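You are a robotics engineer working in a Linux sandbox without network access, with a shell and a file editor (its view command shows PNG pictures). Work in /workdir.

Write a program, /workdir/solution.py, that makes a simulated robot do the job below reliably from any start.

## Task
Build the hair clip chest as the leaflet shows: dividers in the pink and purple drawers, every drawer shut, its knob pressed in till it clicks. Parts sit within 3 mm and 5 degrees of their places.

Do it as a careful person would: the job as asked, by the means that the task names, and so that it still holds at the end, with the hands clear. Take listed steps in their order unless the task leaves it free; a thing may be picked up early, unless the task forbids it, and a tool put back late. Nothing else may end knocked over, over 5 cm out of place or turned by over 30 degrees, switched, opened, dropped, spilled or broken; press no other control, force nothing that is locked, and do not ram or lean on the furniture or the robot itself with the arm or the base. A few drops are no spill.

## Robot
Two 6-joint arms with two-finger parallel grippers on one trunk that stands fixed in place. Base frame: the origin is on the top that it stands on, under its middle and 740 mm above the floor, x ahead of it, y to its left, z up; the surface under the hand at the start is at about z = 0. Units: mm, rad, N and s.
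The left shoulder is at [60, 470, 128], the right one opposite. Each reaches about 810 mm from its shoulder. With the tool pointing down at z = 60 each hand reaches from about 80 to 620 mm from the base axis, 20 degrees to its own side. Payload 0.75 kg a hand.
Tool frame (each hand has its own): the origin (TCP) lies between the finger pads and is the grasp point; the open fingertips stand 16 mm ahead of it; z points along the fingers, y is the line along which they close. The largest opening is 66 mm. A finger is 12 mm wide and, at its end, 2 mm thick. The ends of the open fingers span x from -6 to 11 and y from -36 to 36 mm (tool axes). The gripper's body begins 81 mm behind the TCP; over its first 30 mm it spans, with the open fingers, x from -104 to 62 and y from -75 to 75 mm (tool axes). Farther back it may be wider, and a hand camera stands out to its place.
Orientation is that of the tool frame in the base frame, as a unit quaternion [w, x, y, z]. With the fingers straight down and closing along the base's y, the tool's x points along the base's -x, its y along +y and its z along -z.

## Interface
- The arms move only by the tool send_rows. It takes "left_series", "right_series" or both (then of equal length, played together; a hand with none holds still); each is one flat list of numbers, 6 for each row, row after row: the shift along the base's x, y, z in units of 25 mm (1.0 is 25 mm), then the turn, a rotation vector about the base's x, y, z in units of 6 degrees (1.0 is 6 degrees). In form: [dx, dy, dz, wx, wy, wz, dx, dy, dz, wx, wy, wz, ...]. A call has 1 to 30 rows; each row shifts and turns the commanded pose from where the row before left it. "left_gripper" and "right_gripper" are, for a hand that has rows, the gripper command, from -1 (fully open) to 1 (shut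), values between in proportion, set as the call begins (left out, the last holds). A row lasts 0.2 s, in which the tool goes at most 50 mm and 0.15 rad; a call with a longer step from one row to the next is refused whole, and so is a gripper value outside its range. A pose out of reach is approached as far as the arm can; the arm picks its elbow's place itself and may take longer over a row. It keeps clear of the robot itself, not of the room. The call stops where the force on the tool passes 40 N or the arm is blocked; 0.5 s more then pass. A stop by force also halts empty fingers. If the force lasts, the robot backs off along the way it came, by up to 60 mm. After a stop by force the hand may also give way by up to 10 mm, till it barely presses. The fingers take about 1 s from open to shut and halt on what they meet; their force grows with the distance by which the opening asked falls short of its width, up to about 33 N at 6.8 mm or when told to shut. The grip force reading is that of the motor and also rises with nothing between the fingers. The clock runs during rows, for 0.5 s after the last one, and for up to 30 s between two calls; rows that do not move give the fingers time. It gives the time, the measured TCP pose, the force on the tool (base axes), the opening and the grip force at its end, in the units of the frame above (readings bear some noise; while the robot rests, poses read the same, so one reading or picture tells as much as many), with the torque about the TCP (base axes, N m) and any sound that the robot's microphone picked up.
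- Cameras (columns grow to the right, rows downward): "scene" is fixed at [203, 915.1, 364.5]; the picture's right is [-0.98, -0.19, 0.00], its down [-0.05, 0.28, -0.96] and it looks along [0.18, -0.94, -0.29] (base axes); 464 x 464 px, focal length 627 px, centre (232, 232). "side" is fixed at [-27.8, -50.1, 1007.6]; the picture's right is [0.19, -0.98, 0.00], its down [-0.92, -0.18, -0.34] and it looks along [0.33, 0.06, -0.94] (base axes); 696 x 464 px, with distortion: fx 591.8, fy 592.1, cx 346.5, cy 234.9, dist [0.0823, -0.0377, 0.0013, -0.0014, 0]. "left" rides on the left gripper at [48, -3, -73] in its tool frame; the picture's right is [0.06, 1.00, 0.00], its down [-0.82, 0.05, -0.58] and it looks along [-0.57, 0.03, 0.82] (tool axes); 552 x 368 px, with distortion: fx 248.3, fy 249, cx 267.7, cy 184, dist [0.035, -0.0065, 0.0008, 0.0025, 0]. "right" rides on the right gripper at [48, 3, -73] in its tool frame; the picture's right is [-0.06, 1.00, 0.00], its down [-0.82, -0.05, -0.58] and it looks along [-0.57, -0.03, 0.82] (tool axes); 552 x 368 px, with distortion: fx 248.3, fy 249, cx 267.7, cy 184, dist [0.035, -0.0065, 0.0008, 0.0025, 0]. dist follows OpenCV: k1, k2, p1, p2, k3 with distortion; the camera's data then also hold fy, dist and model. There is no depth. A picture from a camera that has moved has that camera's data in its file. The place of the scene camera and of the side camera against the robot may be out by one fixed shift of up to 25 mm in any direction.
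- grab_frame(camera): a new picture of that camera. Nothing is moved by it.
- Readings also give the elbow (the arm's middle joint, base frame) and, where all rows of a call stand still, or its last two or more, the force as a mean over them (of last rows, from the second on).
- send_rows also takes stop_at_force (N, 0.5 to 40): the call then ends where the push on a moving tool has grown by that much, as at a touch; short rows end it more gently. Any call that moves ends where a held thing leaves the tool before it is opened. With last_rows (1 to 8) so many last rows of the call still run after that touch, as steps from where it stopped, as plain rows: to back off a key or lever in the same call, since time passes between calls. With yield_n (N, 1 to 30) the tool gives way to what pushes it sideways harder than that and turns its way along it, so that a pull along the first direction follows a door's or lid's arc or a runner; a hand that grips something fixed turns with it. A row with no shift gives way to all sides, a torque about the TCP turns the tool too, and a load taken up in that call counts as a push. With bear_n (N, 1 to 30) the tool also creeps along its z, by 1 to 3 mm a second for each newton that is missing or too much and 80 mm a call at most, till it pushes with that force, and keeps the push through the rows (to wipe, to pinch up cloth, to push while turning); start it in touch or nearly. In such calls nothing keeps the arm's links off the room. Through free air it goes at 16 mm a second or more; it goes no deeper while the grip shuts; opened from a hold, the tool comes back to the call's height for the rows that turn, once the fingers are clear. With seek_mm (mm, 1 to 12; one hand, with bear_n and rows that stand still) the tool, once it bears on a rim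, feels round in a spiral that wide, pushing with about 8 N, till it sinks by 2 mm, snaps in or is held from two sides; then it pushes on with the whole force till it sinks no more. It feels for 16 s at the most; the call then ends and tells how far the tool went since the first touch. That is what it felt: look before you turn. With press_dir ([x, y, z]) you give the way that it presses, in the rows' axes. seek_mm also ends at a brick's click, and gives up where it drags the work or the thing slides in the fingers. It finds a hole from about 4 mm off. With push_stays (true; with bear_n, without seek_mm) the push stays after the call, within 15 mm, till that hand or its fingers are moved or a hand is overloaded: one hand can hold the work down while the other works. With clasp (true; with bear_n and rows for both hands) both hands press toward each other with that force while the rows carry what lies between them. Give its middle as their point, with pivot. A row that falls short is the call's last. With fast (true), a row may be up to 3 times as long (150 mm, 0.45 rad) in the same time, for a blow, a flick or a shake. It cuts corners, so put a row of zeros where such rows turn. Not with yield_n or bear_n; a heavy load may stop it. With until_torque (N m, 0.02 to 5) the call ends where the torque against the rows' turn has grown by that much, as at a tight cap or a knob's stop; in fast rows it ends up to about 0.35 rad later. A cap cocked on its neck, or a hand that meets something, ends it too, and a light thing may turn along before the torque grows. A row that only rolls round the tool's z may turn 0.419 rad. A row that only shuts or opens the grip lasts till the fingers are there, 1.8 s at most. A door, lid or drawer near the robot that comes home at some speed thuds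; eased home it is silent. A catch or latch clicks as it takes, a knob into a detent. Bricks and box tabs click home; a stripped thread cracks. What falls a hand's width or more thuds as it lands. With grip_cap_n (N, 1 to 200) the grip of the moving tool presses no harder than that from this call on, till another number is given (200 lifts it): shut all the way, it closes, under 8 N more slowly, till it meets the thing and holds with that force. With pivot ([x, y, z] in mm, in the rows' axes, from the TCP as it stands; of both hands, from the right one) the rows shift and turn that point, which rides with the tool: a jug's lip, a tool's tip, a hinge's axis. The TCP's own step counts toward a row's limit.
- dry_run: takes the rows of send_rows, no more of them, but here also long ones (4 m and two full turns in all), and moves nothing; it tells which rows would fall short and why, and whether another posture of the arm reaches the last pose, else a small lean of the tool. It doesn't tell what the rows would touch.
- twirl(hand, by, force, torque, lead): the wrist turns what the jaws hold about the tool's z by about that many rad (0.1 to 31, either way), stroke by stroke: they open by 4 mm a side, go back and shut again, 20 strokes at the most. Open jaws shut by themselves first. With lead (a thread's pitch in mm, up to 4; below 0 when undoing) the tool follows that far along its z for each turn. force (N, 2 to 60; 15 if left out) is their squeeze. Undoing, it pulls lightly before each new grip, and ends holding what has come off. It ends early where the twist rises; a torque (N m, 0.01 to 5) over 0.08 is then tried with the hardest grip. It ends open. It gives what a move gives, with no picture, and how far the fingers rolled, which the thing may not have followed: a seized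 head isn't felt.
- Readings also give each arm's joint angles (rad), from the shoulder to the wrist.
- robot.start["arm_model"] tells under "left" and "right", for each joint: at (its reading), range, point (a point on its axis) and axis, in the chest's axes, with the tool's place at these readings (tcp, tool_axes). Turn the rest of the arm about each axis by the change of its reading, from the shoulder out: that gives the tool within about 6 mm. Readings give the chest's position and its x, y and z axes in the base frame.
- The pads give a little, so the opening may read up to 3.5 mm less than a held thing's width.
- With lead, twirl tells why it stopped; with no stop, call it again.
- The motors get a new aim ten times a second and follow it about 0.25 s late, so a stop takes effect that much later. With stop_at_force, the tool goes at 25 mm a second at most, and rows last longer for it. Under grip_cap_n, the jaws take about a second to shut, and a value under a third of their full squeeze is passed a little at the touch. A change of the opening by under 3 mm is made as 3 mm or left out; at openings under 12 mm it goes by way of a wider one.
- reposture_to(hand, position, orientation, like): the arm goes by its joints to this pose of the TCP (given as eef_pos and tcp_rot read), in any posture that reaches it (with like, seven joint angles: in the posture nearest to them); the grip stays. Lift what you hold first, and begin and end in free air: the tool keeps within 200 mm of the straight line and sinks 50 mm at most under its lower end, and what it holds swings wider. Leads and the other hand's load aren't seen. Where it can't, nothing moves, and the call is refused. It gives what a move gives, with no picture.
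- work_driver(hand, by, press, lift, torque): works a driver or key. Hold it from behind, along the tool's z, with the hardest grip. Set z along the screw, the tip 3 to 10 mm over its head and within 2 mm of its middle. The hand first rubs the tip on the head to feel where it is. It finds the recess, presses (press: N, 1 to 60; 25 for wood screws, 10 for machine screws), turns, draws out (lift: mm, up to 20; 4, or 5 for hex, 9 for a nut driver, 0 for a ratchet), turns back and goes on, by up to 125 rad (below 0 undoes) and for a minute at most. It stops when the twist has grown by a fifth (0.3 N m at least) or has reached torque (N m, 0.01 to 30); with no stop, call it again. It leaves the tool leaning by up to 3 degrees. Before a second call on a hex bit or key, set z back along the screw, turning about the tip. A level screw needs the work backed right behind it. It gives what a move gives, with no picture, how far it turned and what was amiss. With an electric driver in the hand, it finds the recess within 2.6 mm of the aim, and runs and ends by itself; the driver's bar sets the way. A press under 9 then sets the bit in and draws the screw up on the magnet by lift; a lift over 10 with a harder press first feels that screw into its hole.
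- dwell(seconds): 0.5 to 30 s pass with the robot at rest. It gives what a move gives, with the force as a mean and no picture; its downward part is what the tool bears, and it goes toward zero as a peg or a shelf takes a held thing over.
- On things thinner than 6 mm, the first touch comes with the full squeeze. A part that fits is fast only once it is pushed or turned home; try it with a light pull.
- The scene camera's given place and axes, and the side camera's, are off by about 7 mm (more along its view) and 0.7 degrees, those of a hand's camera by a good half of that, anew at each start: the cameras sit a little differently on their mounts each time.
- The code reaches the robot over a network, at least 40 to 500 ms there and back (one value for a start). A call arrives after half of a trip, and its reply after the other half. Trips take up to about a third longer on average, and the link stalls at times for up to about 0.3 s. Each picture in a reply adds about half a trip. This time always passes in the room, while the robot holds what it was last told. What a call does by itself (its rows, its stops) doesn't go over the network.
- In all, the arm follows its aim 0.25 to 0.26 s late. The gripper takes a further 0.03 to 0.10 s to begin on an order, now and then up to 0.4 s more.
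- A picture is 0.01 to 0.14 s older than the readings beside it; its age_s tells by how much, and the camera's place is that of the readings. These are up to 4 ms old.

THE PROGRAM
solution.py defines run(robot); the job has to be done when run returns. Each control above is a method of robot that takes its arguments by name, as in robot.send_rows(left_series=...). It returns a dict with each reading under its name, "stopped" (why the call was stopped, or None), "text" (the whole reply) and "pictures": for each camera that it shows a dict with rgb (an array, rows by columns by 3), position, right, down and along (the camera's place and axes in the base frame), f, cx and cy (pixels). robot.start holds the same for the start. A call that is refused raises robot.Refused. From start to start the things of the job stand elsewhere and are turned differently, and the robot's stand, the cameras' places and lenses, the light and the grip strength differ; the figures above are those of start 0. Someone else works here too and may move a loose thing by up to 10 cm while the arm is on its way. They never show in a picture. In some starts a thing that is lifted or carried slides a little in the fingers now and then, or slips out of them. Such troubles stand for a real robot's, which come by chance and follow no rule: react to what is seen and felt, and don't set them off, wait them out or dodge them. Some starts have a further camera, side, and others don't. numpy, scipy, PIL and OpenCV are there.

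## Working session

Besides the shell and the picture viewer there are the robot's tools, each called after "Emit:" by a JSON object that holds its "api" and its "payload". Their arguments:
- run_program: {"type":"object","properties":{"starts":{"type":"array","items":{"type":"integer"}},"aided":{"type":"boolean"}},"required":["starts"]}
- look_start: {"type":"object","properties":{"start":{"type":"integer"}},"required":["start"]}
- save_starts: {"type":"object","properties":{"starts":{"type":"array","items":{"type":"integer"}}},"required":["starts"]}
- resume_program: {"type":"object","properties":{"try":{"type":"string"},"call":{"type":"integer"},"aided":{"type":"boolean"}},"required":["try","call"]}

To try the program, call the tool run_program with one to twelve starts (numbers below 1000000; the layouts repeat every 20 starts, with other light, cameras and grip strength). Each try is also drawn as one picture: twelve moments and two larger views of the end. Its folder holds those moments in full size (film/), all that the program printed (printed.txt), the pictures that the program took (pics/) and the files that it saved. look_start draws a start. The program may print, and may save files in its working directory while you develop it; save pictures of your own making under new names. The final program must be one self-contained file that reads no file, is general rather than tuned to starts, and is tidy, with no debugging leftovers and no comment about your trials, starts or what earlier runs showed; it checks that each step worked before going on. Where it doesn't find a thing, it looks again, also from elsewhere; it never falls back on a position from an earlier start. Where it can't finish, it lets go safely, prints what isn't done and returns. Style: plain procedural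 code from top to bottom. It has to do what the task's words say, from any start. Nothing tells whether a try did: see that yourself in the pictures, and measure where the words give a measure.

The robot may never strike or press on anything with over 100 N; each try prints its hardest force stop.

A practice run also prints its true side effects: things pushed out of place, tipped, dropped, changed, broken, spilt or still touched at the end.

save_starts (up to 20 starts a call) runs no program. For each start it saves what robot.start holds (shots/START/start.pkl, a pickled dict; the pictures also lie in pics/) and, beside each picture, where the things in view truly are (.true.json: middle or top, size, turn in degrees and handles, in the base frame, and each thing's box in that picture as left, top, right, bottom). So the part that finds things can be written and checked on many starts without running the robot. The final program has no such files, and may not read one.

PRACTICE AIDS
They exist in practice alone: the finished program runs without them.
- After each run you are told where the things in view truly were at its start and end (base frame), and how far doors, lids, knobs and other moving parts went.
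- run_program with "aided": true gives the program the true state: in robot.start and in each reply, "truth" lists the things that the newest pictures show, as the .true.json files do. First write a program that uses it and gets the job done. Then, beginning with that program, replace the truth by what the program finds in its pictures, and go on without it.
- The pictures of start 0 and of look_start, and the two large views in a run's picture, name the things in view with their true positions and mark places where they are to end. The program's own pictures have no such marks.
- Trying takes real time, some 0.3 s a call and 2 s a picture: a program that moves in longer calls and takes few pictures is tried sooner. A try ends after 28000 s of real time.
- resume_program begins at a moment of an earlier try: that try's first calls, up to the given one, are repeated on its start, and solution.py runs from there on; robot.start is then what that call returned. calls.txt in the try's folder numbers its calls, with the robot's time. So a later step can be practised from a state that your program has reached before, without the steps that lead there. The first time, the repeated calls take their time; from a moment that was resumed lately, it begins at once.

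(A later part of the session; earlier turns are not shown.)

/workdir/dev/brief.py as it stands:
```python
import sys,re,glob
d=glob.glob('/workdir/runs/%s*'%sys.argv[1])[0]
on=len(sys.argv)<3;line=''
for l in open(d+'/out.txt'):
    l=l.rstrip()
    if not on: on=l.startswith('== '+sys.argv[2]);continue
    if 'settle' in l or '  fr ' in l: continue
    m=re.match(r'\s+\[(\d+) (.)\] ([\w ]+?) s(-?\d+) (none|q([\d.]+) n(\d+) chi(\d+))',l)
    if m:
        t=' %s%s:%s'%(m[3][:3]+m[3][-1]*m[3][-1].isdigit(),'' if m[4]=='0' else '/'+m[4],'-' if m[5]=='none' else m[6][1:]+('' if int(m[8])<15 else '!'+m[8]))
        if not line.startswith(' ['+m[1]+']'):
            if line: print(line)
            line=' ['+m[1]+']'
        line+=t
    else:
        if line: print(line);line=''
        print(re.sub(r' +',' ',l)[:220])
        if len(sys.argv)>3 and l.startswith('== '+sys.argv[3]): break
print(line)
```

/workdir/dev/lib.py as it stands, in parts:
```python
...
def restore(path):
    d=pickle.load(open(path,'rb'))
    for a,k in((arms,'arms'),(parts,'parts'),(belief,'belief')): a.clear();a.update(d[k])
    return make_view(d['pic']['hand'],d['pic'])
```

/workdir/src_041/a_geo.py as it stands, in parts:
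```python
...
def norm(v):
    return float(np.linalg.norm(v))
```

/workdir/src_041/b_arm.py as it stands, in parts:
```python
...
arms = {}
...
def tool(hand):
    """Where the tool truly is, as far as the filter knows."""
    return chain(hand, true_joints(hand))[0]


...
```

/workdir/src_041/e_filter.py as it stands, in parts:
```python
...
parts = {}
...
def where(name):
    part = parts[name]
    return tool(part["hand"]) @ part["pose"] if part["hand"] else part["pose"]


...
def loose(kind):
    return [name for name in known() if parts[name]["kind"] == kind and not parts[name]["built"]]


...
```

```bash
cd /workdir && cat dev/mshow.py; python3 dev/mshow.py 041_start61:445 041_start61:448 041_start61:454 041_start61:469; sed -n '/^== 23/,/^== 25/p' runs/041_start61/out.txt | cut -c1-200 | tail -42; sed -n 440,455p runs/041_start61/calls.txt | cut -c1-200
```

```text
import sys,glob,cv2,numpy as np
ims=[]
for a in sys.argv[1:]:
    r,n=a.split(':');d=glob.glob('/workdir/runs/%s*'%r)[0]
    im=cv2.resize(cv2.imread('%s/%04d.jpg'%(d,int(n))),None,fx=.9,fy=.9,interpolation=cv2.INTER_AREA)
    cv2.putText(im,a,(5,485),0,.6,(255,255,255),2);ims.append(im)
ims+=[ims[0]*0]*(len(ims)%2)
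cv2.imwrite('/workdir/v/a.jpg',np.vstack([np.hstack(ims[i:i+2]) for i in range(0,len(ims),2)]))
    [437 l] pink 2 s3 q0.80 n83 chi4 [ 0.03  0.67  0.18 -0.04 -0.16 -0.03]
    [437 l] divider 1 s0 q0.88 n61 chi1 [ 0.02  0.22 -0.09  0.02  0.   -0.06]
    settle [-0.67 -0.28 -0.71]
    fr i left 1.28 0.62 1.02 -0.7 1.31 1.37 0.0 0.0 -1.0 0.0 1.0 0.0 -0.39 0.21 4.83 -0.99 -1.42 2.27 1.37 5.12 -12.12 -2.48 7.28 -0.87
    settle [0.89 0.89 1.3 ]
    fr i left 1.28 0.62 1.01 -0.7 1.31 1.37 -1.0 0.0 1.0 0.0 -0.0 0.0 -0.55 0.01 4.7 -0.39 -0.71 3.62 1.37 5.12 -8.26 -2.48 6.15 -0.87
    settle [0.94 0.73 1.25]
    fr i left 1.28 0.62 1.01 -0.7 1.31 1.37 -1.0 0.0 1.0 0.0 -1.0 0.0 0.71 0.25 1.91 -0.06 -1.25 0.31 0.93 5.12 -4.5 -2.48 6.15 -0.87
    settle [ 0.82 -0.27  0.34]
    fr i left 1.28 0.62 1.01 -0.7 1.31 1.37 1.0 0.0 1.0 0.0 -1.0 0.0 0.67 0.23 2.61 -1.04 -2.19 -5.27 1.5 5.12 -2.98 -2.48 5.15 -0.87
    settle [ 0.7  -0.05  0.5 ]
    fr i left 1.28 0.62 1.01 -0.7 1.31 1.37 1.0 0.0 1.0 0.0 -1.0 0.0 0.1 0.28 0.75 -0.05 -0.26 -0.39 2.03 5.12 -0.89 -2.48 3.4 -0.87
  before [0.01 0.09 2.9 ] [ 0.03 -0.29  0.04] [0. 0. 0.]
  pressed [ -0.74  -1.05 -11.08]
    [445 l] tier 2 s0 q0.83 n110 chi5 [-0.   -0.05 -0.4  -0.08  0.23  0.16]
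    [445 l] pink 2 s0 q0.82 n132 chi8 [-0.02 -0.66  0.3  -0.05  0.02 -0.21]
    [445 l] pink 2 s3 q0.82 n132 chi8 [-0.02 -0.67  0.3  -0.05  0.02 -0.21]
    [445 l] divider 1 s0 q0.95 n58 chi1 [ 0.04 -0.03  0.09  0.4  -0.12 -0.23]
  in [-0.54  0.05 16.55]
== 24 put_divider divider 1 at call 446 t=858 cpu=73
    fr d left 1.28 0.61 1.01 -0.7 1.32 1.36 0.0 -1.0 -1.0 1.0 1.0 -1.0 -2.07 -3.12 -23.98 -3.04 7.54 -12.13 2.11 5.12 -0.29 -2.48 3.19 -0.87
    [448 l] tier 2 s0 q0.27 n40 chi82 [ 0.75  0.44  3.48  0.54 -1.1  -0.37]
    [448 l] tier 2 s3 q0.34 n52 chi472 [-5.86  5.09  3.47  0.96 -0.42  1.72]
    [448 l] tier 2 s9 q0.37 n57 chi1000 [-6.13 13.77  3.5   1.24 -0.24  1.26]
    [448 l] pink 2 s0 q0.52 n81 chi41 [ 0.57  1.29  2.64  0.32 -0.78 -0.32]
    [448 l] pink 2 s3 q0.57 n79 chi50 [ 0.91  2.35  1.75  0.53 -0.61 -0.2 ]
    [448 l] pink 2 s9 q0.46 n82 chi1374 [ 0.27 15.27  3.27  0.97 -0.35 -0.08]
    moved pink 2 2
    [448 l] divider 1 s0 q0.71 n46 chi8 [-0.6   0.29  5.15  0.89 -0.01 -0.42]
  end True [-0.3   0.09  5.08] [ 0.3  -0.28 -0.46]
    fr d left 1.28 0.61 1.02 -0.7 1.31 1.36 -1.0 -1.0 -1.0 -1.0 -1.0 1.0 -1.75 2.7 -9.49 1.77 3.83 -2.74 2.11 3.25 -6.29 -4.31 7.71 -6.87
  touch 9.032131588144068
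    fr d left 1.28 0.61 1.01 -0.7 1.32 1.36 -1.0 1.0 -1.0 1.0 1.0 -1.0 0.59 2.81 -5.03 0.55 -2.8 4.01 1.06 4.87 -11.99 -3.24 10.01 -8.51
    [454 l] tier 2 s0 q0.51 n86 chi157 [-1.12  0.63  4.29 -0.09 -1.35  0.55]
    [454 l] tier 2 s3 q0.78 n131 chi216 [-1.79 -1.47  5.09 -0.03  0.1   0.53]
    [454 l] tier 2 s9 q0.78 n131 chi214 [-1.78 -1.46  5.08 -0.02  0.1   0.54]
    [454 l] pink 2 s0 q0.83 n99 chi42 [-0.44  2.95  1.25 -0.27  0.08  0.54]
    [454 l] pink 2 s3 q0.83 n87 chi47 [-0.41  3.74  1.11 -0.49  0.04  0.51]
    moved pink 2 2
    [454 l] divider 1 s0 q0.77 n45 chi1 [ 0.12  0.12 -0.31  0.67  0.13 -0.05]
  end True [ 0.05  0.02 -0.29] [ 0.46  0.19 -0.02]
== 25 seat_divider None at call 454 t=871 cpu=75
440 845.7 s send_rows
441 846.9 s send_rows
442 848.1 s send_rows
443 850.3 s send_rows
444 852.1 s send_rows
445 852.2 s grab_frame
446 858.2 s send_rows
447 860.0 s send_rows
448 860.1 s grab_frame
449 862.9 s send_rows
450 864.3 s send_rows
451 867.3 s send_rows
452 868.9 s send_rows
453 870.7 s send_rows
454 870.8 s grab_frame
455 875.5 s send_rows
```

View /workdir/v/a.jpg

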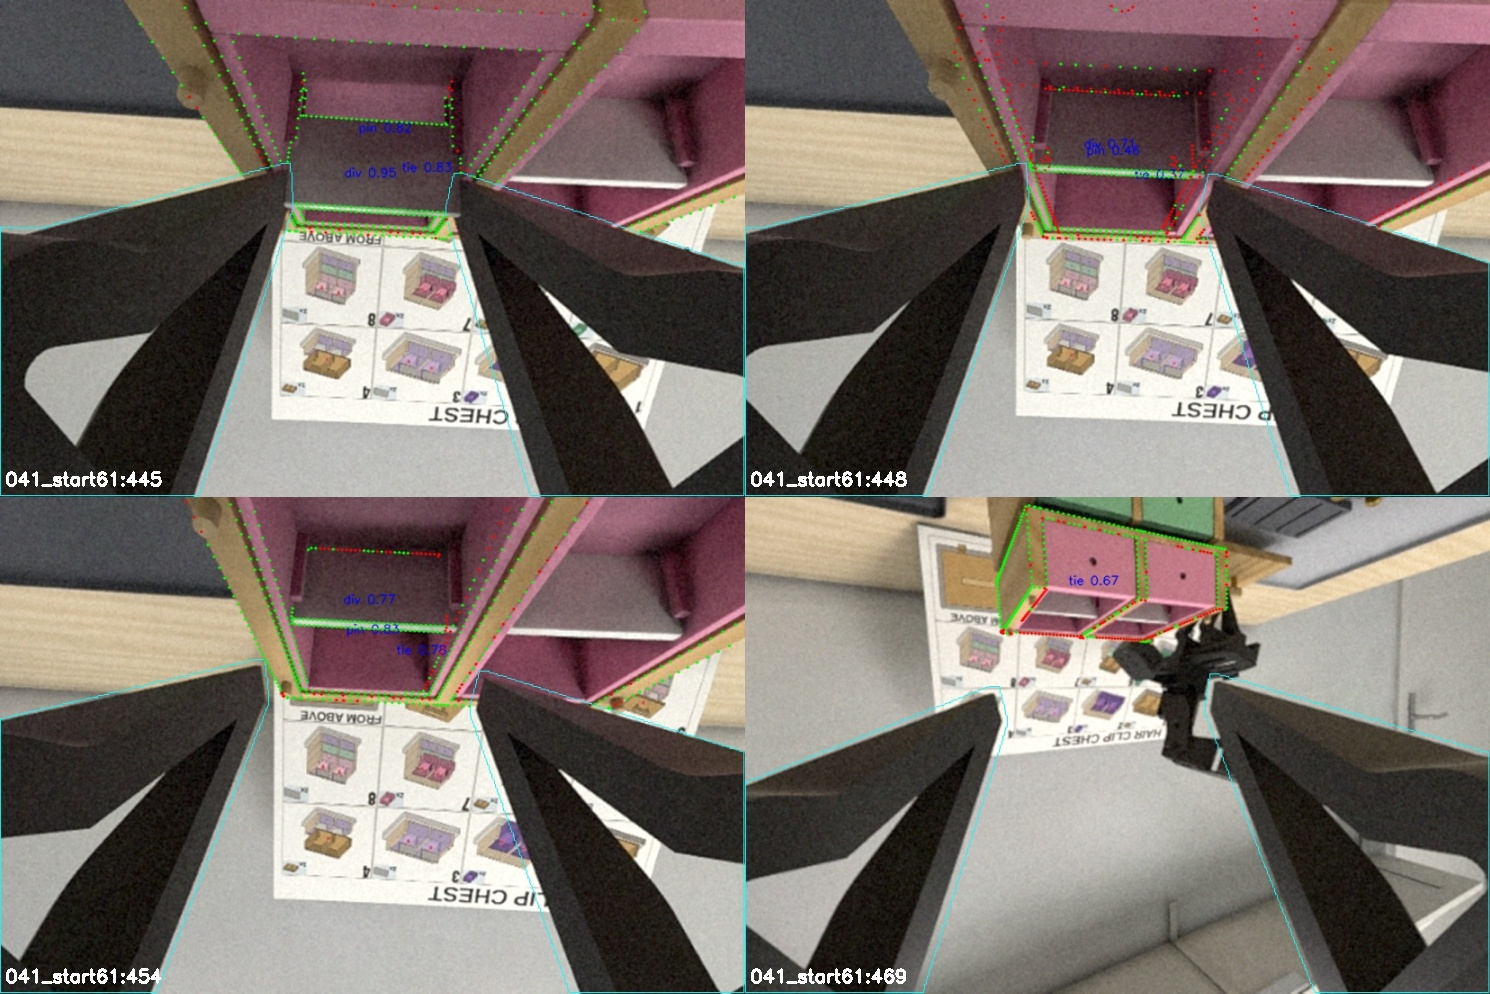

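```bash
cd /workdir && python3 dev/brief.py 041_start68 "15 " | cut -c1-170 | head -150
```

```text
 [282] tie2/-1:.91
 [284] tie2:.91
 [287] tie2:.82
 pick miss tier 2 [-0.16 -0.59 -0.2 0.05 0.1 -0.09]
 [295] tie1:.76
 [297] tie2:.83
 [298] tie1:.65 tie2:.72
 [300] tie1:.77 tie2:.75
 before [0.33 0.15 2.04] [-0.03 -0.03 0.05] [0. 0. 0.]
 pressed [-0.35 -0.77 -3.79]
 borne [-0.83 -1.15 -6.19]
 [310] tie1:.78 tie2:.71!17
 home [-0.7 -0.6 1. ] [-0.19 -0.26 0.2 ] 1.4487917764943945
== 16 put_on tier 2 at call 311 t=606 cpu=59
 [313] tie1:.76 tie2:.71
 end [-0.18 -0.22 -0.42] 0.05924966008681004
== 17 check_on None at call 314 t=610 cpu=60
 [317] pin2:.80 pin1/-1:.95
 [319] pin1:.87
 [321] pin1:.82
 pick miss pink 1 [0.17 0.24 0.24 0.11 0.32 0.09]
 [327] pin1:.75 tie2:.85
 [329] tie2:.84 pin1:.74
 before [ 0.16 -2.9 -0.02] [-0.38 0. -0.25] [0. 0. 0.]
 pressed [0.35 5.82 1.19]
 slid [1.16 0.3 1.14] [0.13 0.03 0.17]
== 18 put_drawer pink 1 at call 336 t=655 cpu=62
 [337] tie2:.79 pin1:.77 pin1/3:.77
 home [-0.01 0.08 -0.95 -0. 0. -0. ]
 [343] tie2:.76 pin1:.87 pin1/3:.87
 end [ 0.29 0.76 -0.5 ] [ 0.01 0.06 -0.13]
== 19 shut_drawer None at call 343 t=669 cpu=63
 [345] pin2/-1:.94
 [347] pin2:.92
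 [349] pin2:.91
 pick miss pink 2 [ 0.58 -0.35 0.15 -0.1 0.03 0.05]
 [359] pin2:.84 tie2:.88
 [361] tie2:.79 pin2:.84
 before [ 0.14 -2.29 -0.18] [-0.03 -0.07 0.09] [0. 0. 0.]
 pressed [-0.39 4.73 0.95]
 slid [ 0.29 -2.38 2.25] [-0.05 0.07 0.47]
== 20 put_drawer pink 2 at call 368 t=714 cpu=66
 [369] tie2:.87 pin2:.82 pin2/3:.82
 home [ 0.47 0.25 -0.38 -0. 0. -0. ]
 [375] tie2:.84 pin2:.88 pin2/3:.88
 end [-0.02 0.64 -0.66] [0.17 0.12 0.17]
== 21 shut_drawer None at call 375 t=731 cpu=67
 [379] div4:.92 div3/-1:.97
 [381] div3:.95
 [384] div3:.95
 pick miss divider 3 [ 0.27 -0.24 0.4 0.22 0.09 -0.4 ]
 [393] tie2:.81 pin1:.84 pin1/3:.84 div3:.93
 [395] tie2:.85 pin1:.81 pin1/3:.81 div3:.93
 before [0.68 0.69 4.05] [-0.02 0.03 0.23] [0. 0. 0.]
 pressed [ 0.93 0.92 -0.32]
 [403] tie2:.85 pin1:.82 pin1/3:.82 div3:.93
 before [-0.91 1.46 2.69] [ 0.09 -0.21 -0.12] [0. 0. 0.]
 pressed [ 0.81 -0.78 -2.54]
 [410] tie2:.80 pin1:.79 pin1/3:.79 div3:.92
 before [ 0.32 -0.25 2.55] [ 0.15 0.1 -0.01] [0. 0. 0.]
 pressed [-0.15 0.6 -6.24]
 [415] tie2:.83 pin1:.79 pin1/3:.80 div3:.93
 in [-0.31 0.51 16.36]
== 22 put_divider divider 3 at call 416 t=799 cpu=70
 [418] tie2:.81 pin1:.83 pin1/3:.83 div3:.92
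 end True [0.13 0.19 0.09] [0.17 0.37 0.3 ]
== 23 seat_divider None at call 418 t=801 cpu=70
 [421] div4/-1:.99
 [423] div4:.96
 [426] div4:.93
 pick miss divider 4 [ 0.76 -1.2 0.33 0.48 0.36 -0.68]
 [437] tie2:.86 pin2:.78 pin2/3:.78 div4:.88
 [439] tie2:.85 pin2:.78 pin2/3:.78 div4:.82
 before [-0.15 -0.24 2.04] [-0.04 0.11 -0.16] [0. 0. 0.]
 pressed [ 0.21 -0.44 -4. ]
 [446] tie2:.85 pin2:.79 pin2/3:.79 div4:.82
 before [ 0.11 -0.33 2.46] [-0.13 0.1 0.01] [0. 0. 0.]
 pressed [ 0.88 -0.12 -5.82]
 [449] tie2:.86 pin2:.81 pin2/3:.81 div4:.94
 in [-0.26 0.2 17.11]
== 24 put_divider divider 4 at call 450 t=863 cpu=73
 [452] tie2:.07 tie2/3:.23!2860 tie2/9:.18!2930 pin2:.19!33 pin2/3:.18!356 pin2/9:.19!1395 div4:.49!19
 end True [ -0. -0.04 -17. ] [ 0.25 -0.23 0.21]
== 25 seat_divider None at call 452 t=865 cpu=74
 [461] top/-1:.79
TROUBLE no loose top part is to be seen
TROUBLE no loose top part is to be seen
TROUBLE no loose top part is to be seen
TROUBLE no loose top part is to be seen
TROUBLE no loose top part is to be seen
== 27 clear_hands None at call 710 t=1381 cpu=100
```

```bash
cd /workdir && python3 dev/brief.py 041_start75 "30 " | cut -c1-170 | head -120
```

```text
 [588] kno2:.94 kno6:.86 kno3/-1:.91
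 [591] kno3:.95
 [594] kno3:.96
 pick miss knob 3 [-0.07 -0.16 -0.52 -0.71 0.1 0.06]
 [601] tie1:.82 gre2:.75!34 gre2/3:.75!38
 moved green 2 0.5
 [601] kno3:.46 kno3/3:.45 kno3/9:.45
 [603] tie1:.81 gre2:.70 gre2/3:.63 kno3:.71
 before [ 1.04 -1.97 3.54] [-0.11 0.05 -0. ] [0. 0. 0.]
 wipe [0.84 0. 0.83] (0, 0)
 wipe [-0.55 -0.74 0.84] (-4, 0)
 wipe [-3.72 -0.71 -1.49] (0, 0)
 sunk [-4.22 -0.61 -2.87]
 push 4 0.0
 push 8 0.1864713711352845
 push 12 0.7665322161284579
 TEXT 616 heard: snap
 pushed 16 True
 [620] tie1:.87 kno3:.90
 end [-31.42 -43.34 19.63] 0.2316905682184256
== 31 put_knob None at call 621 t=1341 cpu=100
 [625] kno6:.88 kno2/-1:.94
 [628] kno2:.95
 [631] kno2:.91
 pick miss knob 2 [ 0.37 0.5 -0.29 -0.13 0.19 -0.45]
 [638] tie2:.87 pin2:.90 pin2/3:.90 kno2:.48 kno2/3:.50 kno2/9:.51
 [640] tie2:.87 pin2:.92 pin2/3:.92 kno2:.43 kno2/3:.43 kno2/9:.41
 before [ 0.15 -0.15 2.94] [ 0.38 -0.21 -0.43] [0. 0. 0.]
 wipe [-1.61 -0.22 -3.29] (0, 0)
 sunk [-2.02 -0.02 -3.62]
 push 4 0.0
 push 8 0.17268547595610526
 TEXT 650 heard: snap
 pushed 12 True
 [654] tie2:.87 kno2:.55
 end [ 31.34 -43.81 20.24] 0.4738325277293143
== 32 put_knob None at call 655 t=1413 cpu=104
 [659] kno6/-1:.85
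 [661] kno6:.93
 [664] kno6:.85
 STOP 670 stopped in row 4 (left hand): the force on the tool passed its limit at 40 N (the readings are from after the stop); the commanded pose is now the measured one
TROUBLE stopped in row 4 (left hand): the force on the tool passed its limit at 40 N (the readings are from after the stop); the commanded pose is now the measured one
 [675] kno6/-1:.89
 [677] kno6:.92
 [680] kno6:.81
 STOP 685 stopped in row 4 (left hand): the force on the tool passed its limit at 42 N (the readings are from after the stop); the commanded pose is now the measured one
TROUBLE stopped in row 4 (left hand): the force on the tool passed its limit at 42 N (the readings are from after the stop); the commanded pose is now the measured one
 [690] kno6/-1:.87
 [692] kno6:.93
 [695] kno6:.88
 STOP 698 stopped in row 3 (left hand): the force on the tool passed its limit at 40 N (the readings are from after the stop); the commanded pose is now the measured one
TROUBLE stopped in row 3 (left hand): the force on the tool passed its limit at 40 N (the readings are from after the stop); the commanded pose is now the measured one
 [703] kno6/-1:.89
 [705] kno6:.94
 [708] kno6:.82
 STOP 711 stopped in row 3 (left hand): the force on the tool passed its limit at 43 N (the readings are from after the stop); the commanded pose is now the measured one
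TROUBLE stopped in row 3 (left hand): the force on the tool passed its limit at 43 N (the readings are from after the stop); the commanded pose is now the measured one
 [716] kno6/-1:.89
 [718] kno6:.95
 [721] kno6:.87
 STOP 723 stopped in row 3 (left hand): the force on the tool passed its limit at 44 N (the readings are from after the stop); the commanded pose is now the measured one
TROUBLE stopped in row 3 (left hand): the force on the tool passed its limit at 44 N (the readings are from after the stop); the commanded pose is now the measured one
== 34 clear_hands None at call 729 t=1559 cpu=109
```

```bash
cd /workdir && python3 dev/mshow.py 041_start75:659 041_start75:661 041_start75:664 041_start68:452; sed -n '/^== 32/,/TROUBLE/p' runs/041_start75/out.txt | cut -c1-200; cat dev/lib.py; python3 - <<'E'
exec(open('/workdir/dev/lib.py').read())
for r,n in(('041_start75',664),('041_start75',631),('041_start75',594)):
    v=restore('/workdir/runs/%s/%04d.pkl'%(r,n))
    print(tool('left').round(2),[(k,where(k)[:3,3].round(1),where(k)[:3,2].round(2),parts[k]['racked']) for k in loose('knob')],arms['left']['q'],arms['left']['trim']*1000)
E
```

```text
== 32 put_knob None at call 655 t=1413 cpu=104
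    fr d left 0.67 -0.18 2.02 -0.06 1.32 0.73 -0.0 -0.0 0.0 -0.0 0.0 -0.0 -10.45 -2.62 -3.88 8.34 -4.3 -4.75 6.69 -4.09 3.53 -2.75 11.6 1.26
    [659 l] knob 6 s-1 q0.85 n9 chi1 [-0.32 -2.08 -1.82 -9.08 -0.01 -0.  ]
    fr d left 0.61 0.58 1.41 -0.04 1.83 0.1 0.0 0.0 -0.0 0.0 0.0 0.0 -5.88 13.05 -2.67 2.29 -2.99 -5.97 6.69 -4.09 3.53 -2.75 11.6 1.26
    [661 l] knob 6 s0 q0.93 n15 chi1 [-0.8   0.38 -0.62  0.91 -0.    0.01]
    fr d left 0.61 0.56 1.57 -0.05 1.7 0.09 0.0 -1.0 1.0 -1.0 -1.0 -1.0 -6.48 4.36 -0.35 3.86 -6.89 -4.66 6.69 -4.09 3.53 -2.75 11.6 1.26
    [664 l] knob 6 s0 q0.85 n18 chi1 [ 0.34  0.28 -0.25  0.26 -0.01  0.  ]
    fr d left 0.62 0.55 1.66 -0.05 1.61 0.09 1.0 -1.0 1.0 0.0 -1.0 -0.0 -6.9 19.2 9.0 1.54 -4.99 0.84 6.69 -1.48 3.32 -0.43 7.46 -1.54
    settle [-1.1   1.91  8.79]
    fr d left 0.62 0.55 1.66 -0.05 1.61 0.09 -1.0 1.0 1.0 1.0 -1.0 1.0 -3.83 18.12 8.88 -2.79 -8.68 1.02 2.55 4.52 8.72 -0.43 4.47 -1.54
    settle [-1.84  1.89  8.42]
    fr d left 0.62 0.55 1.66 -0.05 1.61 0.09 -1.0 1.0 1.0 -1.0 -1.0 1.0 -3.76 18.5 7.53 -2.74 -8.21 1.03 0.25 10.52 14.05 -2.11 -0.74 -0.92
    settle [-2.05  1.85  8.14]
    fr d left 0.62 0.55 1.66 -0.05 1.61 0.09 -1.0 1.0 1.0 -1.0 -1.0 1.0 -3.25 19.58 6.04 -3.03 -6.16 2.56 -2.01 16.52 18.57 -3.75 -5.66 -0.31
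    settle [-2.01  1.75  8.04]
    fr d left 0.62 0.55 1.66 -0.05 1.61 0.09 -1.0 1.0 1.0 -1.0 -1.0 1.0 -0.86 19.91 4.14 -5.39 -4.82 4.11 -3.96 22.52 22.19 -5.57 -9.36 1.23
    settle [-2.14  1.51  7.59]
  STOP 670 stopped in row 4 (left hand): the force on the tool passed its limit at 40 N (the readings are from after the stop); the commanded pose is now the measured one
TROUBLE stopped in row 4 (left hand): the force on the tool passed its limit at 40 N (the readings are from after the stop); the commanded pose is now the measured one
import glob
for _f in sorted(glob.glob('/workdir/src/[a-y]_*.py'))+['/workdir/dev/dbg.py']: exec(compile(open(_f).read(),_f,'exec'))
def restore(path):
    d=pickle.load(open(path,'rb'))
    for a,k in((arms,'arms'),(parts,'parts'),(belief,'belief')): a.clear();a.update(d[k])
    return make_view(d['pic']['hand'],d['pic'])
[[ -0.66   0.55  -0.51 336.91]
 [  0.43   0.84   0.34 276.69]
 [  0.62   0.01  -0.79  41.67]
 [  0.     0.     0.     1.  ]] [('knob 6', array([303.3, 300.1,  11.3]), array([ 0.84, -0.54,  0.  ]), np.False_)] [ 0.62  0.55  1.57 -0.05  1.7   0.1 ] [ 6.69 -1.48  3.32 -0.43  7.46 -1.54]
[[  0.51   0.69  -0.52 292.98]
 [  0.49  -0.72  -0.49 282.21]
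 [ -0.71  -0.01  -0.7   52.18]
 [  0.     0.     0.     1.  ]] [('knob 2', array([275.9, 268.5,   5.8]), array([ 0., -0.,  1.]), np.True_), ('knob 6', array([303.5, 299.6,  12.2]), array([ 0.83, -0.55, -0.  ]), np.False_)] [ 0.28  0.27  2.08  0.61  1.36 -2.38] [ 0.68 -5.52  8.27 -0.04  4.96 -4.05]
[[  0.56   0.61  -0.56 333.19]
 [  0.43  -0.79  -0.44 243.88]
 [ -0.71   0.    -0.7   52.37]
 [  0.     0.     0.     1.  ]] [('knob 2', array([275.3, 268.4,   6.8]), array([ 0., -0.,  1.]), np.True_), ('knob 3', array([313.7, 228.3,   5.7]), array([ 0., -0.,  1.]), np.True_), ('knob 6', array([303.5, 299.6,  12.2]), array([ 0.83, -0.55, -0.  ]), np.False_)] [ 0.36  0.42  1.82  0.59  1.44 -2.34] [ 3.43 -2.01  2.88 -0.4   2.62  0.5 ]
```

View /workdir/v/a.jpg

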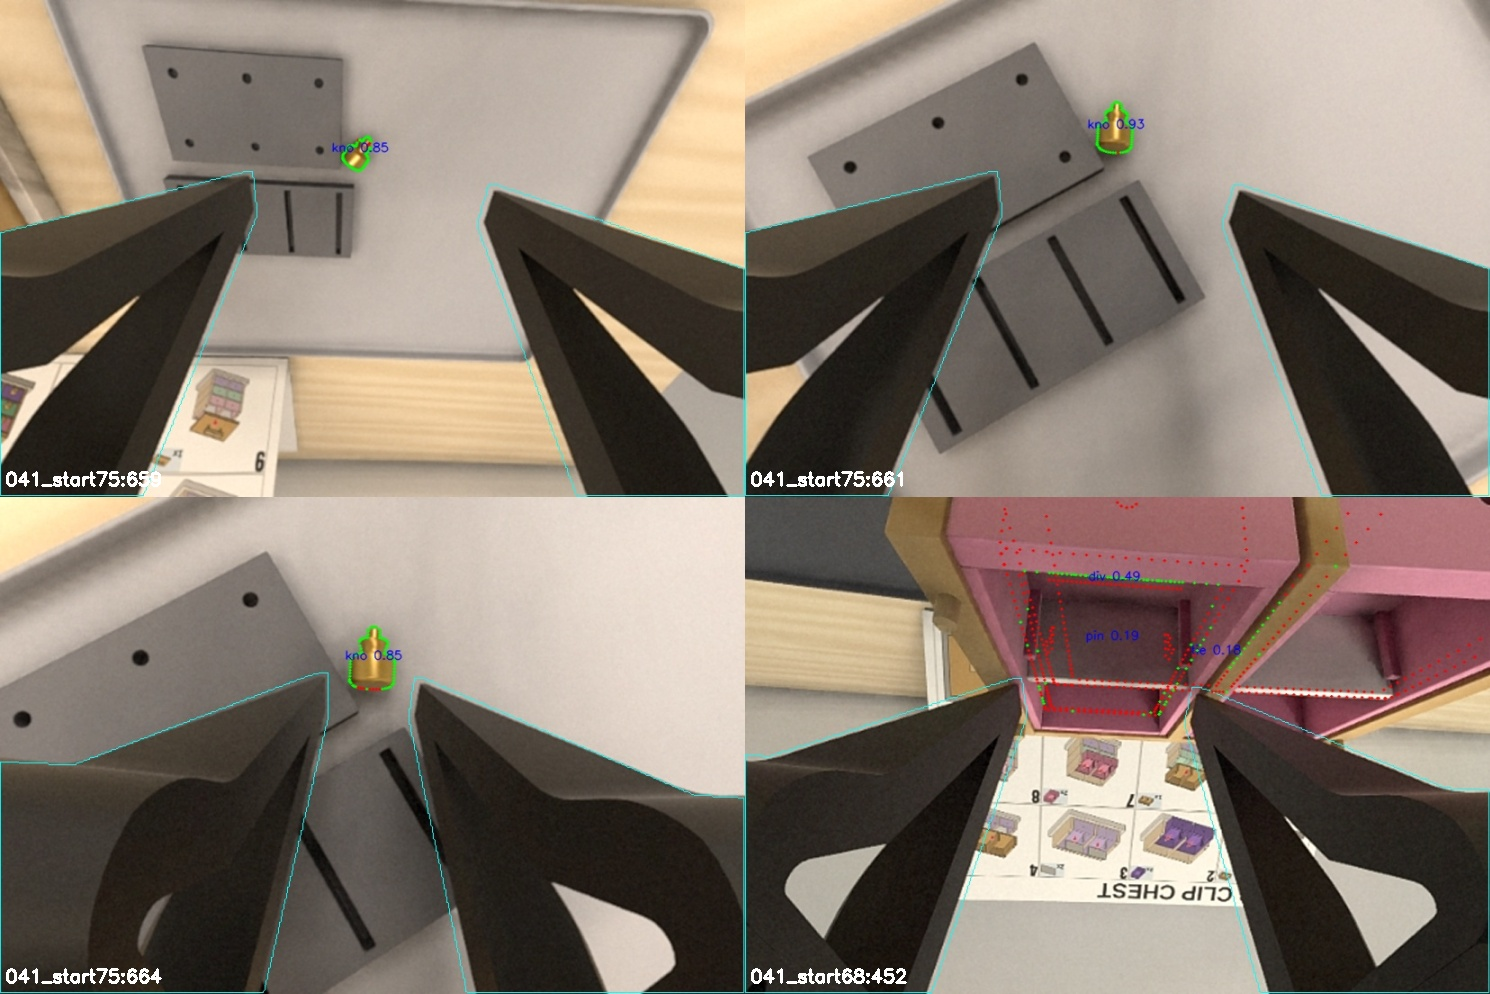

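```bash
cd /workdir && cat > dev/k13.py <<'E'
import glob,numpy as np,pickle
np.set_printoptions(precision=1,suppress=True,linewidth=200)
def load(run):
    R={'left':[],'right':[]}
    for l in open(run+'/out.txt'):
        if l.startswith('    fr '):
            w=l.split();R[w[2]].append([w[1]=='i']+[float(x) for x in w[3:]])
    return {h:np.array(v,float) for h,v in R.items()}
if __name__=='__main__':
  for run in sorted(glob.glob('runs/041_*')):
    for h,D in load(run).items():
        out=[]
        for j in range(6):
            s=D[:,7+j];y=D[:,13+j]+D[:,19+j];k=(s!=0)&(D[:,0]==0)
            a,b=np.median(y[k&(s>0)]),np.median(y[k&(s<0)])
            r=y[k]-np.where(s[k]>0,a,b)
            out.append('%5.1f %5.1f (%3.1f)'%((a+b)/2,(a-b)/2,np.median(abs(r))*1.48))
        print(run[-2:],h[0],' | '.join(out),len(D))
E
python3 dev/k13.py; python3 - <<'E'
import json,glob
for n in range(20):
    S=set()
    for f in glob.glob('/workdir/shots/%d/pics/*.true.json'%n):
        for t in json.load(open(f))['things']:
            if 'knob' in t['name'] and 'rack' not in t['name'] and t['foot_top_z'][1]-t['foot_top_z'][0]<17: S.add((tuple(t['centre']),t['yaw']))
    if S: print(n,S)
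E
```

```text
61 l   0.3   0.1 (3.0) |   1.8   0.9 (3.8) |  -2.1   0.7 (5.4) |  -1.4   0.3 (5.3) |   2.4   0.2 (4.4) |   0.9   0.5 (4.0) 287
61 r  -2.0  -0.9 (2.1) |  -0.2  -0.8 (5.1) |  -2.5   0.8 (4.2) |   0.2  -0.4 (2.6) |   1.4  -0.0 (4.4) |  -1.9   0.1 (3.6) 148
62 l  -1.5  -0.2 (2.1) |  -0.2  -0.4 (4.0) |  -2.6  -0.8 (4.5) |  -2.5  -0.5 (6.5) |   3.8   0.1 (7.7) |  -3.6  -0.2 (3.8) 243
62 r  -1.5   0.7 (2.0) |   5.7   1.5 (5.9) |  -8.8   2.0 (11.3) |   0.2  -0.1 (2.8) |   3.9  -0.2 (8.5) |  -1.6  -0.3 (5.4) 112
63 l  -3.2  -0.7 (2.3) |   1.9  -0.9 (3.9) |  -0.3  -1.4 (6.8) |  -1.9  -0.1 (4.3) |   0.3  -0.4 (3.5) |  -0.9  -0.5 (4.9) 225
63 r  -3.7  -0.6 (1.6) |   0.6  -0.4 (3.1) |  -3.6   0.1 (4.4) |   0.5   1.0 (2.0) |   4.2  -0.7 (4.2) |  -2.4   0.1 (3.4) 111
65 l  -0.6  -0.0 (2.2) |  -2.4   1.6 (2.6) |  -0.6  -0.8 (3.5) |  -1.0  -0.4 (3.2) |   2.5  -0.5 (2.9) |   0.1   0.1 (3.6) 236
65 r  -0.4   0.5 (0.9) |   0.2   0.3 (2.5) |  -3.6  -0.5 (4.0) |   1.0   0.4 (2.8) |   2.9   0.2 (4.0) |  -0.1  -0.6 (2.8) 106
66 l   2.6   0.5 (2.2) |   0.0   1.0 (3.8) |  -0.9   0.3 (5.0) |  -0.8  -0.1 (2.9) |   1.9   0.6 (6.2) |  -0.3   0.1 (3.7) 215
66 r  -0.2   0.3 (1.8) |  -5.9   2.0 (2.6) |   1.3  -0.2 (3.6) |  -1.4   0.0 (1.9) |   5.4  -0.7 (4.4) |   0.9  -1.0 (3.6) 111
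68 l  -1.1  -0.3 (1.0) |   0.1   0.1 (4.9) |  -2.4   1.2 (6.6) |  -1.1   0.5 (3.5) |   0.9   0.7 (4.5) |   1.2   0.3 (3.6) 205
68 r  -0.6   0.4 (1.8) |   1.7   3.1 (3.2) |  -8.4   2.3 (5.3) |   1.8  -0.7 (2.5) |   3.5   0.5 (4.9) |  -1.8   0.2 (4.4) 173
69 l  -2.6  -0.1 (3.7) |   2.2   0.7 (4.4) |  -0.4   0.1 (5.1) |  -3.9   0.5 (5.1) |  -1.5  -1.5 (5.3) |   1.4   0.8 (4.6) 249
69 r  -1.8   0.2 (2.2) |  -0.5   0.1 (3.9) |  -0.5  -0.4 (5.7) |  -1.3  -0.7 (3.2) |   0.5  -1.2 (4.7) |  -0.8  -0.8 (4.0) 125
72 l  -2.4   0.2 (3.5) |   2.8  -0.5 (3.2) |  -1.7  -1.2 (4.9) |  -1.2   0.8 (5.0) |  -1.8  -0.4 (4.7) |   2.5   0.2 (3.3) 219
72 r  -1.3   1.2 (1.6) |  -3.1   1.1 (2.9) |   0.9  -0.5 (4.8) |  -0.3  -0.5 (2.2) |   2.6   0.3 (4.8) |  -1.2  -0.3 (2.9) 102
74 l   1.2  -0.1 (2.0) |   1.9  -0.7 (3.5) |  -1.9   0.0 (5.8) |  -1.1   1.5 (6.5) |   1.4  -0.4 (4.8) |   0.3  -1.1 (4.5) 240
74 r   0.7  -0.8 (1.2) |   0.2   0.0 (2.6) |   0.0   0.6 (3.1) |  -2.7   0.0 (2.5) |  -0.4   0.1 (3.0) |   1.3  -0.5 (3.3) 112
75 l   1.2  -0.1 (3.1) |  -1.7   0.8 (4.1) |   3.2  -0.1 (5.9) |  -1.3  -1.1 (4.8) |   1.8   2.0 (6.8) |   0.4  -0.3 (4.8) 247
75 r   0.2   0.5 (2.2) |  -2.4   2.1 (4.2) |  -2.3  -0.2 (6.0) |  -0.9  -0.1 (2.8) |   5.4  -0.7 (7.1) |   0.8   0.3 (2.8) 114
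78 l  -1.1  -0.2 (2.1) |  -1.1   0.1 (3.3) |  -4.2  -0.5 (5.1) |  -0.8  -0.1 (2.9) |   3.1  -0.4 (3.9) |  -1.4  -0.2 (4.6) 303
78 r   0.2   1.1 (1.8) |  -6.6   0.6 (4.5) |   1.1   0.3 (4.1) |   1.6   0.4 (3.6) |   4.8  -0.4 (5.3) |  -0.6  -1.3 (5.0) 133
79 l  -1.0  -0.2 (2.2) |   2.8   1.4 (3.9) |  -9.4  -0.2 (5.7) |  -1.6  -0.6 (3.0) |   5.6   0.1 (3.6) |  -1.9  -0.9 (4.9) 240
79 r   0.7   0.8 (2.7) |  -0.2   1.3 (2.7) |  -1.2  -0.8 (5.0) |  -1.6  -0.6 (2.2) |   2.0  -0.5 (3.9) |   1.1   0.0 (3.1) 107
9 {((321.0, 314.0, 12.0), 32.0), ((289.0, 320.0, 12.0), 68.0)}
```

```bash
cd /workdir && cat > dev/k14.py <<'E'
exec(open('/workdir/dev/k13.py').read().split("if __name__")[0])
E={j:[] for j in range(6)};Dd={j:[] for j in range(6)}
for run in sorted(glob.glob('runs/041_*')):
    for h,D in load(run).items():
        for j in range(6):
            ref=None;k=0
            for n,r in enumerate(D):
                s=r[7+j];y=r[13+j]+r[19+j]
                if r[0]==0:
                    if s and ref is not None: Dd[j].append((np.linalg.norm(r[1:7]-ref[1]),y-ref[0],s,ref[2],r[13+j]))
                    if s: ref=(y,r[1:7],s)
                    k=0
                else:
                    if s and ref is not None and np.linalg.norm(r[1:7]-ref[1])<.1: E[j].append((s,y-ref[0],r[13+j],ref[2],k,r[19+j]-ref[0]))
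                    k+=1
for j in (0,2,4):
    e=np.array(E[j])
    for s in(1,-1):
        for rs in (1,-1):
            k=(e[:,0]==s)&(e[:,3]==rs);print('inch j',j,'s',s,'after',rs,k.sum(),'y-ref',np.percentile(e[k,1],[5,25,50,75,95]),'miss',np.percentile(e[k,2],[5,25,50,75,95]))
for j in range(6):
    d=np.array(Dd[j])
    for lo,hi in((0,.03),(.03,.1),(.1,.3),(.3,9)):
        k=(d[:,0]>=lo)&(d[:,0]<hi);print('drive j',j,lo,hi,k.sum(),'dy',np.percentile(d[k,1],[5,25,50,75,95]),'miss',np.percentile(d[k,4],[5,25,50,75,95]))
E
python3 dev/k14.py; grep -h "kno.* 6 s" runs/041_start75/out.txt | head -12 | cut -c1-150
```

```text
inch j 0 s 1 after 1 126 y-ref [-2.  -0.9 -0.   1.4  2.3] miss [-2.2 -0.6  0.2  0.9  2.8]
inch j 0 s 1 after -1 267 y-ref [-2.8 -0.9  0.3  1.2  3.4] miss [-1.9 -0.5  0.3  0.7  1.8]
inch j 0 s -1 after 1 94 y-ref [-2.5 -1.1 -0.2  0.9  2.4] miss [-2.  -0.8 -0.2  0.8  1.7]
inch j 0 s -1 after -1 324 y-ref [-3.  -1.5 -0.4  0.6  2.2] miss [-2.  -0.9 -0.1  0.6  1.9]
inch j 2 s 1 after 1 386 y-ref [-5.7 -1.   1.8  4.6  9.5] miss [-4.9 -1.3  0.8  2.4  4.8]
inch j 2 s 1 after -1 245 y-ref [-6.8 -1.5  0.6  2.9  6.1] miss [-6.2 -1.7  0.6  1.8  3.6]
inch j 2 s -1 after 1 286 y-ref [-8.1 -2.7  0.1  3.1  8. ] miss [-4.  -1.9  0.   2.1  5.8]
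inch j 2 s -1 after -1 237 y-ref [-7.2 -3.7 -1.3  1.3  5.9] miss [-3.4 -1.6 -0.4  0.9  5.5]
inch j 4 s 1 after 1 157 y-ref [-3.   0.4  2.4  4.5 10.1] miss [-2.6 -0.5  1.1  2.5  6.3]
inch j 4 s 1 after -1 301 y-ref [-4.9 -2.   0.8  3.4  7.9] miss [-3.8 -1.   0.9  2.6  5.2]
inch j 4 s -1 after 1 174 y-ref [-6.  -3.6 -1.   1.3  4.8] miss [-5.5 -2.5 -0.9  1.   5.1]
inch j 4 s -1 after -1 405 y-ref [-8.3 -4.4 -1.9  0.4  4.4] miss [-5.1 -2.4 -0.8  1.1  3.9]
drive j 0 0 0.03 237 dy [-2.8 -1.1 -0.   1.1  2.9] miss [-3.  -1.3 -0.2  0.7  2.9]
drive j 0 0.03 0.1 155 dy [-3.  -1.1 -0.1  1.6  3.4] miss [-2.7 -0.8  0.5  1.3  3.4]
drive j 0 0.1 0.3 207 dy [-4.5 -1.2  0.3  1.7  4.6] miss [-3.9 -1.1  0.1  1.7  4.4]
drive j 0 0.3 9 656 dy [-5.4 -1.8 -0.   1.6  4.6] miss [-5.3 -1.8 -0.1  1.6  4.2]
drive j 1 0 0.03 350 dy [-6.3 -1.8  0.3  2.1  6. ] miss [-5.9 -1.9 -0.1  1.8  7.8]
drive j 1 0.03 0.1 406 dy [-6.9 -3.1 -0.4  1.7  5.5] miss [-6.5 -2.7 -0.3  1.5  5.1]
drive j 1 0.1 0.3 491 dy [-8.9 -3.7 -0.7  1.8  6.9] miss [-7.  -3.1 -0.4  1.9  6. ]
drive j 1 0.3 9 779 dy [-8.  -2.4  0.9  4.3  9.7] miss [-7.2 -2.3  0.7  3.6  9. ]
drive j 2 0 0.03 354 dy [-8.4 -3.  -0.2  3.6 11.4] miss [-8.5 -3.1 -0.4  3.   9.4]
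drive j 2 0.03 0.1 413 dy [-7.7 -2.9  0.1  3.   8. ] miss [-7.  -3.  -0.1  2.6  7. ]
drive j 2 0.1 0.3 482 dy [-9.1 -2.4  0.8  4.4 10.2] miss [-8.3 -2.7  0.6  3.3  8.9]
drive j 2 0.3 9 779 dy [-11.4  -5.   -0.6   3.3   9.8] miss [-11.7  -4.6  -0.8   3.1   8.9]
drive j 3 0 0.03 288 dy [-4.6 -2.2 -0.2  1.7  5.7] miss [-5.3 -2.4 -0.4  1.8  6.7]
drive j 3 0.03 0.1 275 dy [-4.5 -1.8 -0.2  2.   6.3] miss [-5.8 -2.1  0.1  1.7  4.9]
drive j 3 0.1 0.3 404 dy [-6.9 -2.1  0.2  2.5  6.8] miss [-6.3 -1.8  0.4  2.5  6.8]
drive j 3 0.3 9 721 dy [-10.7  -3.1   0.2   3.1   9.7] miss [-10.2  -3.    0.1   2.9   9.2]
drive j 4 0 0.03 354 dy [-7.8 -3.1  0.1  3.1  7.6] miss [-8.2 -2.8  0.5  3.   7.4]
drive j 4 0.03 0.1 406 dy [-6.3 -2.4 -0.1  2.8  6.6] miss [-6.3 -2.5 -0.2  2.2  6.2]
drive j 4 0.1 0.3 500 dy [-7.9 -3.1 -0.3  2.7  7.1] miss [-7.4 -2.8 -0.1  2.7  6.8]
drive j 4 0.3 9 779 dy [-9.6 -3.5  0.3  3.6  9.1] miss [-9.  -3.1  0.2  3.5  8.4]
drive j 5 0 0.03 333 dy [-8.1 -2.9  0.3  2.6  7.2] miss [-7.7 -2.1  0.2  2.5  6.7]
drive j 5 0.03 0.1 309 dy [-8.  -3.5 -0.3  2.9  6.3] miss [-6.9 -3.  -0.1  2.8  6.9]
drive j 5 0.1 0.3 435 dy [-8.  -3.1  0.   2.8  8.6] miss [-9.  -2.9  0.1  2.5  7.3]
drive j 5 0.3 9 752 dy [-12.   -3.8   0.3   4.3  11.2] miss [-10.5  -3.1   0.3   3.7  10.1]
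    [6 l] knob 6 s-1 q0.76 n5 chi0 [-0.17  0.11 -0.   -0.01  0.   -0.13]
    [519 l] knob 6 s0 q0.16 n1 chi3 [ 0.18  0.58 -0.61 -0.01  0.01  3.2 ]
    [519 l] knob 6 s-1 q0.81 n10 chi1 [-0.17 -2.92 -2.3   0.1  -0.   -0.  ]
    [551 l] knob 6 s0 q0.86 n8 chi1 [ 1.37  0.98  0.18  0.45 -0.01  0.  ]
    [588 l] knob 6 s0 q0.86 n10 chi2 [-0.01  0.25  0.12  0.39 -0.02  0.  ]
    [625 l] knob 6 s0 q0.88 n9 chi1 [-0.37 -0.1  -0.14  0.25 -0.04  0.  ]
    [659 l] knob 6 s-1 q0.85 n9 chi1 [-0.32 -2.08 -1.82 -9.08 -0.01 -0.  ]
    [661 l] knob 6 s0 q0.93 n15 chi1 [-0.8   0.38 -0.62  0.91 -0.    0.01]
    [664 l] knob 6 s0 q0.85 n18 chi1 [ 0.34  0.28 -0.25  0.26 -0.01  0.  ]
    [675 l] knob 6 s-1 q0.89 n10 chi1 [-0.48 -1.54 -1.55 -2.13 -0.02 -0.  ]
    [677 l] knob 6 s0 q0.92 n16 chi1 [-0.88  0.28 -0.88  0.61 -0.1  -0.01]
    [680 l] knob 6 s0 q0.81 n19 chi0 [ 0.2  -0.19 -0.14 -0.04 -0.05  0.01]
```

```bash
cd /workdir && python3 dev/brief.py 041_start78 | sed '/^== 1 /q' | cut -c1-170; for s in 65 69 74; do echo; echo $s; python3 dev/brief.py 041_start$s | grep -B7 -A12 TROUBLE | cut -c1-170; done
```

```text
 [6] tie1/-1:.95 tie2/-1:.85 top/-1:.71!251 top/-1:.71!474 kno1/-1:.96 kno2/-1:.94 kno3/-1:.95 kno4/-1:.97 kno5/-1:.91 kno6/-1:.86
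 [8] tie1:.94 top/-1:.96 div1/-1:.86 div2/-1:.83 div3/-1:.81
 [10] pur1/-1:.79 bas/-1:.67
 [13] bas:.89 pur1:.82 gre1/-1:.68
 [15] pur1:.84 gre1:.73 pur2/-1:.68 gre2/-1:.78 pin1/-1:.71 pin2/-1:.75
 [17] pur1:.83 gre2:.81 pin1:.85 pin2:.71
== 0 survey None at call 17 t=56 cpu=25
 [20] bas/-1:.78
 [23] bas:.74
 [26] bas:.29 bas/3:.26!378 bas/9:.37!1072
 [28] bas:.29!22 bas/3:.29!377 bas/9:.40!987
TROUBLE base is not where it was
 [34] bas/-1:.79
 [36] bas/-1:.79
 [39] bas:.71
 [42] bas:.92
 [45] bas:.89
 pick miss base [ 0.41 0.29 0.11 -0.13 0.05 0.04]
 base [-0.82 0. -7.04] 1 left
 [58] bas/-1:.77
 [66] bas/-1:.95
 [74] bas/-1:.73
 [82] bas/-1:.95
 [86] bas/-1:.77
TROUBLE no loose base part is to be seen
 [94] bas/-1:.77
 [96] bas/-1:.80
 [99] bas:.73
 [103] bas:.87
 [106] bas:.86
 pick miss base [ 0.21 -0.35 0.21 -0.15 -0.04 -0.05]
 base [ 1.64 0.01 -6.14] 1 left
 [121] bas/-1:.63
 [127] bas/-1:.72
 [138] tie1:.95 tie2:.88
 [140] tie1:.91 top:.96
 [142] pur1:.80
 [145] pur1:.83 gre1:.67 pin1:.81 bas/-1:.72
 [150] bas/-1:.77
 [158] bas/-1:.95
TROUBLE no loose base part is to be seen
 [168] bas/-1:.63!15
 [170] bas/-1:.78
 [173] bas:.72
 [177] bas:.90
 [180] bas:.86
 pick miss base [ 0.13 -0.52 0.53 -0.37 0.22 -0.08]
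 base [-1.14 -0.26 -6.05] 1 left
 [196] bas/-1:.78
 [198] bas/-1:.77
 base end [-0.54 1.13 -0.07] [347.13 0.54 -0.07] -89.72471804427695
== 1 place_base None at call 198 t=475 cpu=106

65
 base end [ 2.19 -0.92 0.01] [345.08 -2.19 0.01] -89.66870878601952
== 1 place_base None at call 39 t=118 cpu=33
 [42] pur2:.76 pur1/-1:.91
 [44] pur1:.91
 [46] pur1:.86
 pick miss purple 1 [-0.51 0.45 0.28 0.11 -0.15 0.09]
 STOP 49 stopped in row 8 (right hand): the held thing left the tool; the commanded pose is now the measured one
TROUBLE stopped in row 8 (right hand): the held thing left the tool; the commanded pose is now the measured one
 [57] pur2:.70 pur1/-1:.85
 [59] pur2:.78 pur1/-1:.91
 [61] pur1:.88
 [63] pur1:.87
 pick miss purple 1 [-0.68 0.1 -0.07 -0.33 -0.26 0.15]
 [69] pur1:.81 bas:.92
 [71] bas:.88 pur1:.79
 before [ 0.81 -3.06 0.03] [-0.08 -0.14 0.01] [0. 0. 0.]
 pressed [0.14 4.57 0.64]
 slid [-0.57 -0.04 1.24] [0.17 0.05 0.27]
== 2 put_drawer purple 1 at call 79 t=199 cpu=40
 [80] bas:.74 pur1:.82 pur1/3:.82

69
 [212] bas:.84 tie1:.77
 end [-0.23 0.33 -0.39] 0.014097107530728847
== 11 check_on None at call 213 t=486 cpu=47
 [216] gre1/-1:.89
 [218] gre1:.80
 [220] gre1:.08 gre1/3:.21!710 gre1/9:.21!946
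 [222] gre1:.09 gre1/3:.22!702 gre1/9:.22!709
TROUBLE green 1 is not where it was
 [228] gre1/-1:.78
 [230] gre1/-1:.89
 [232] gre1:.81
 [234] gre1:.75
 pick miss green 1 [ 0.49 0.49 0.03 -0.09 0.07 -0.11]
 [241] gre1:.66 tie1:.82
 [243] tie1:.81 gre1:.67
 before [ 0.93 -3.06 -1.33] [-0.1 -0.12 0.26] [0. 0. 0.]
 pressed [0.7 4.75 3.67]
 slid [ 0.22 -1.77 3.86] [ 0.12 0.09 -0.14]
== 12 put_drawer green 1 at call 251 t=565 cpu=55
 [252] tie1:.83 gre1:.69 gre1/3:.70

74
== 10 put_on tier 1 at call 200 t=473 cpu=53
 [202] bas:.81 tie1:.74
 end [-0.48 -0.14 -0.44] -0.126786619260715
== 11 check_on None at call 203 t=478 cpu=53
 [206] gre2/-1:.89
 [208] gre2:.19!39 gre2/3:.19!49 gre2/9:.09!516
 [210] gre2:.19!35 gre2/3:.19!36 gre2/9:.09!526
TROUBLE green 2 is not where it was
 [216] gre2/-1:.93
 [218] gre2/-1:.89
 [220] gre2:.88
 [222] gre2:.83
 pick miss green 2 [ 0.24 -0.68 -0.07 -0.23 0.39 -0.06]
 [228] gre2:.67 tie1:.89
 [230] tie1:.86 gre2:.70
 before [-0.16 -2.25 0.08] [ 0.09 -0.14 0.09] [0. 0. 0.]
 pressed [0.72 5.85 1.92]
 slid [0.45 0.51 2.11] [ 0.25 -0.02 -0.06]
== 12 put_drawer green 2 at call 235 t=549 cpu=59
 [236] tie1:.83 gre2:.70 gre2/3:.70
```

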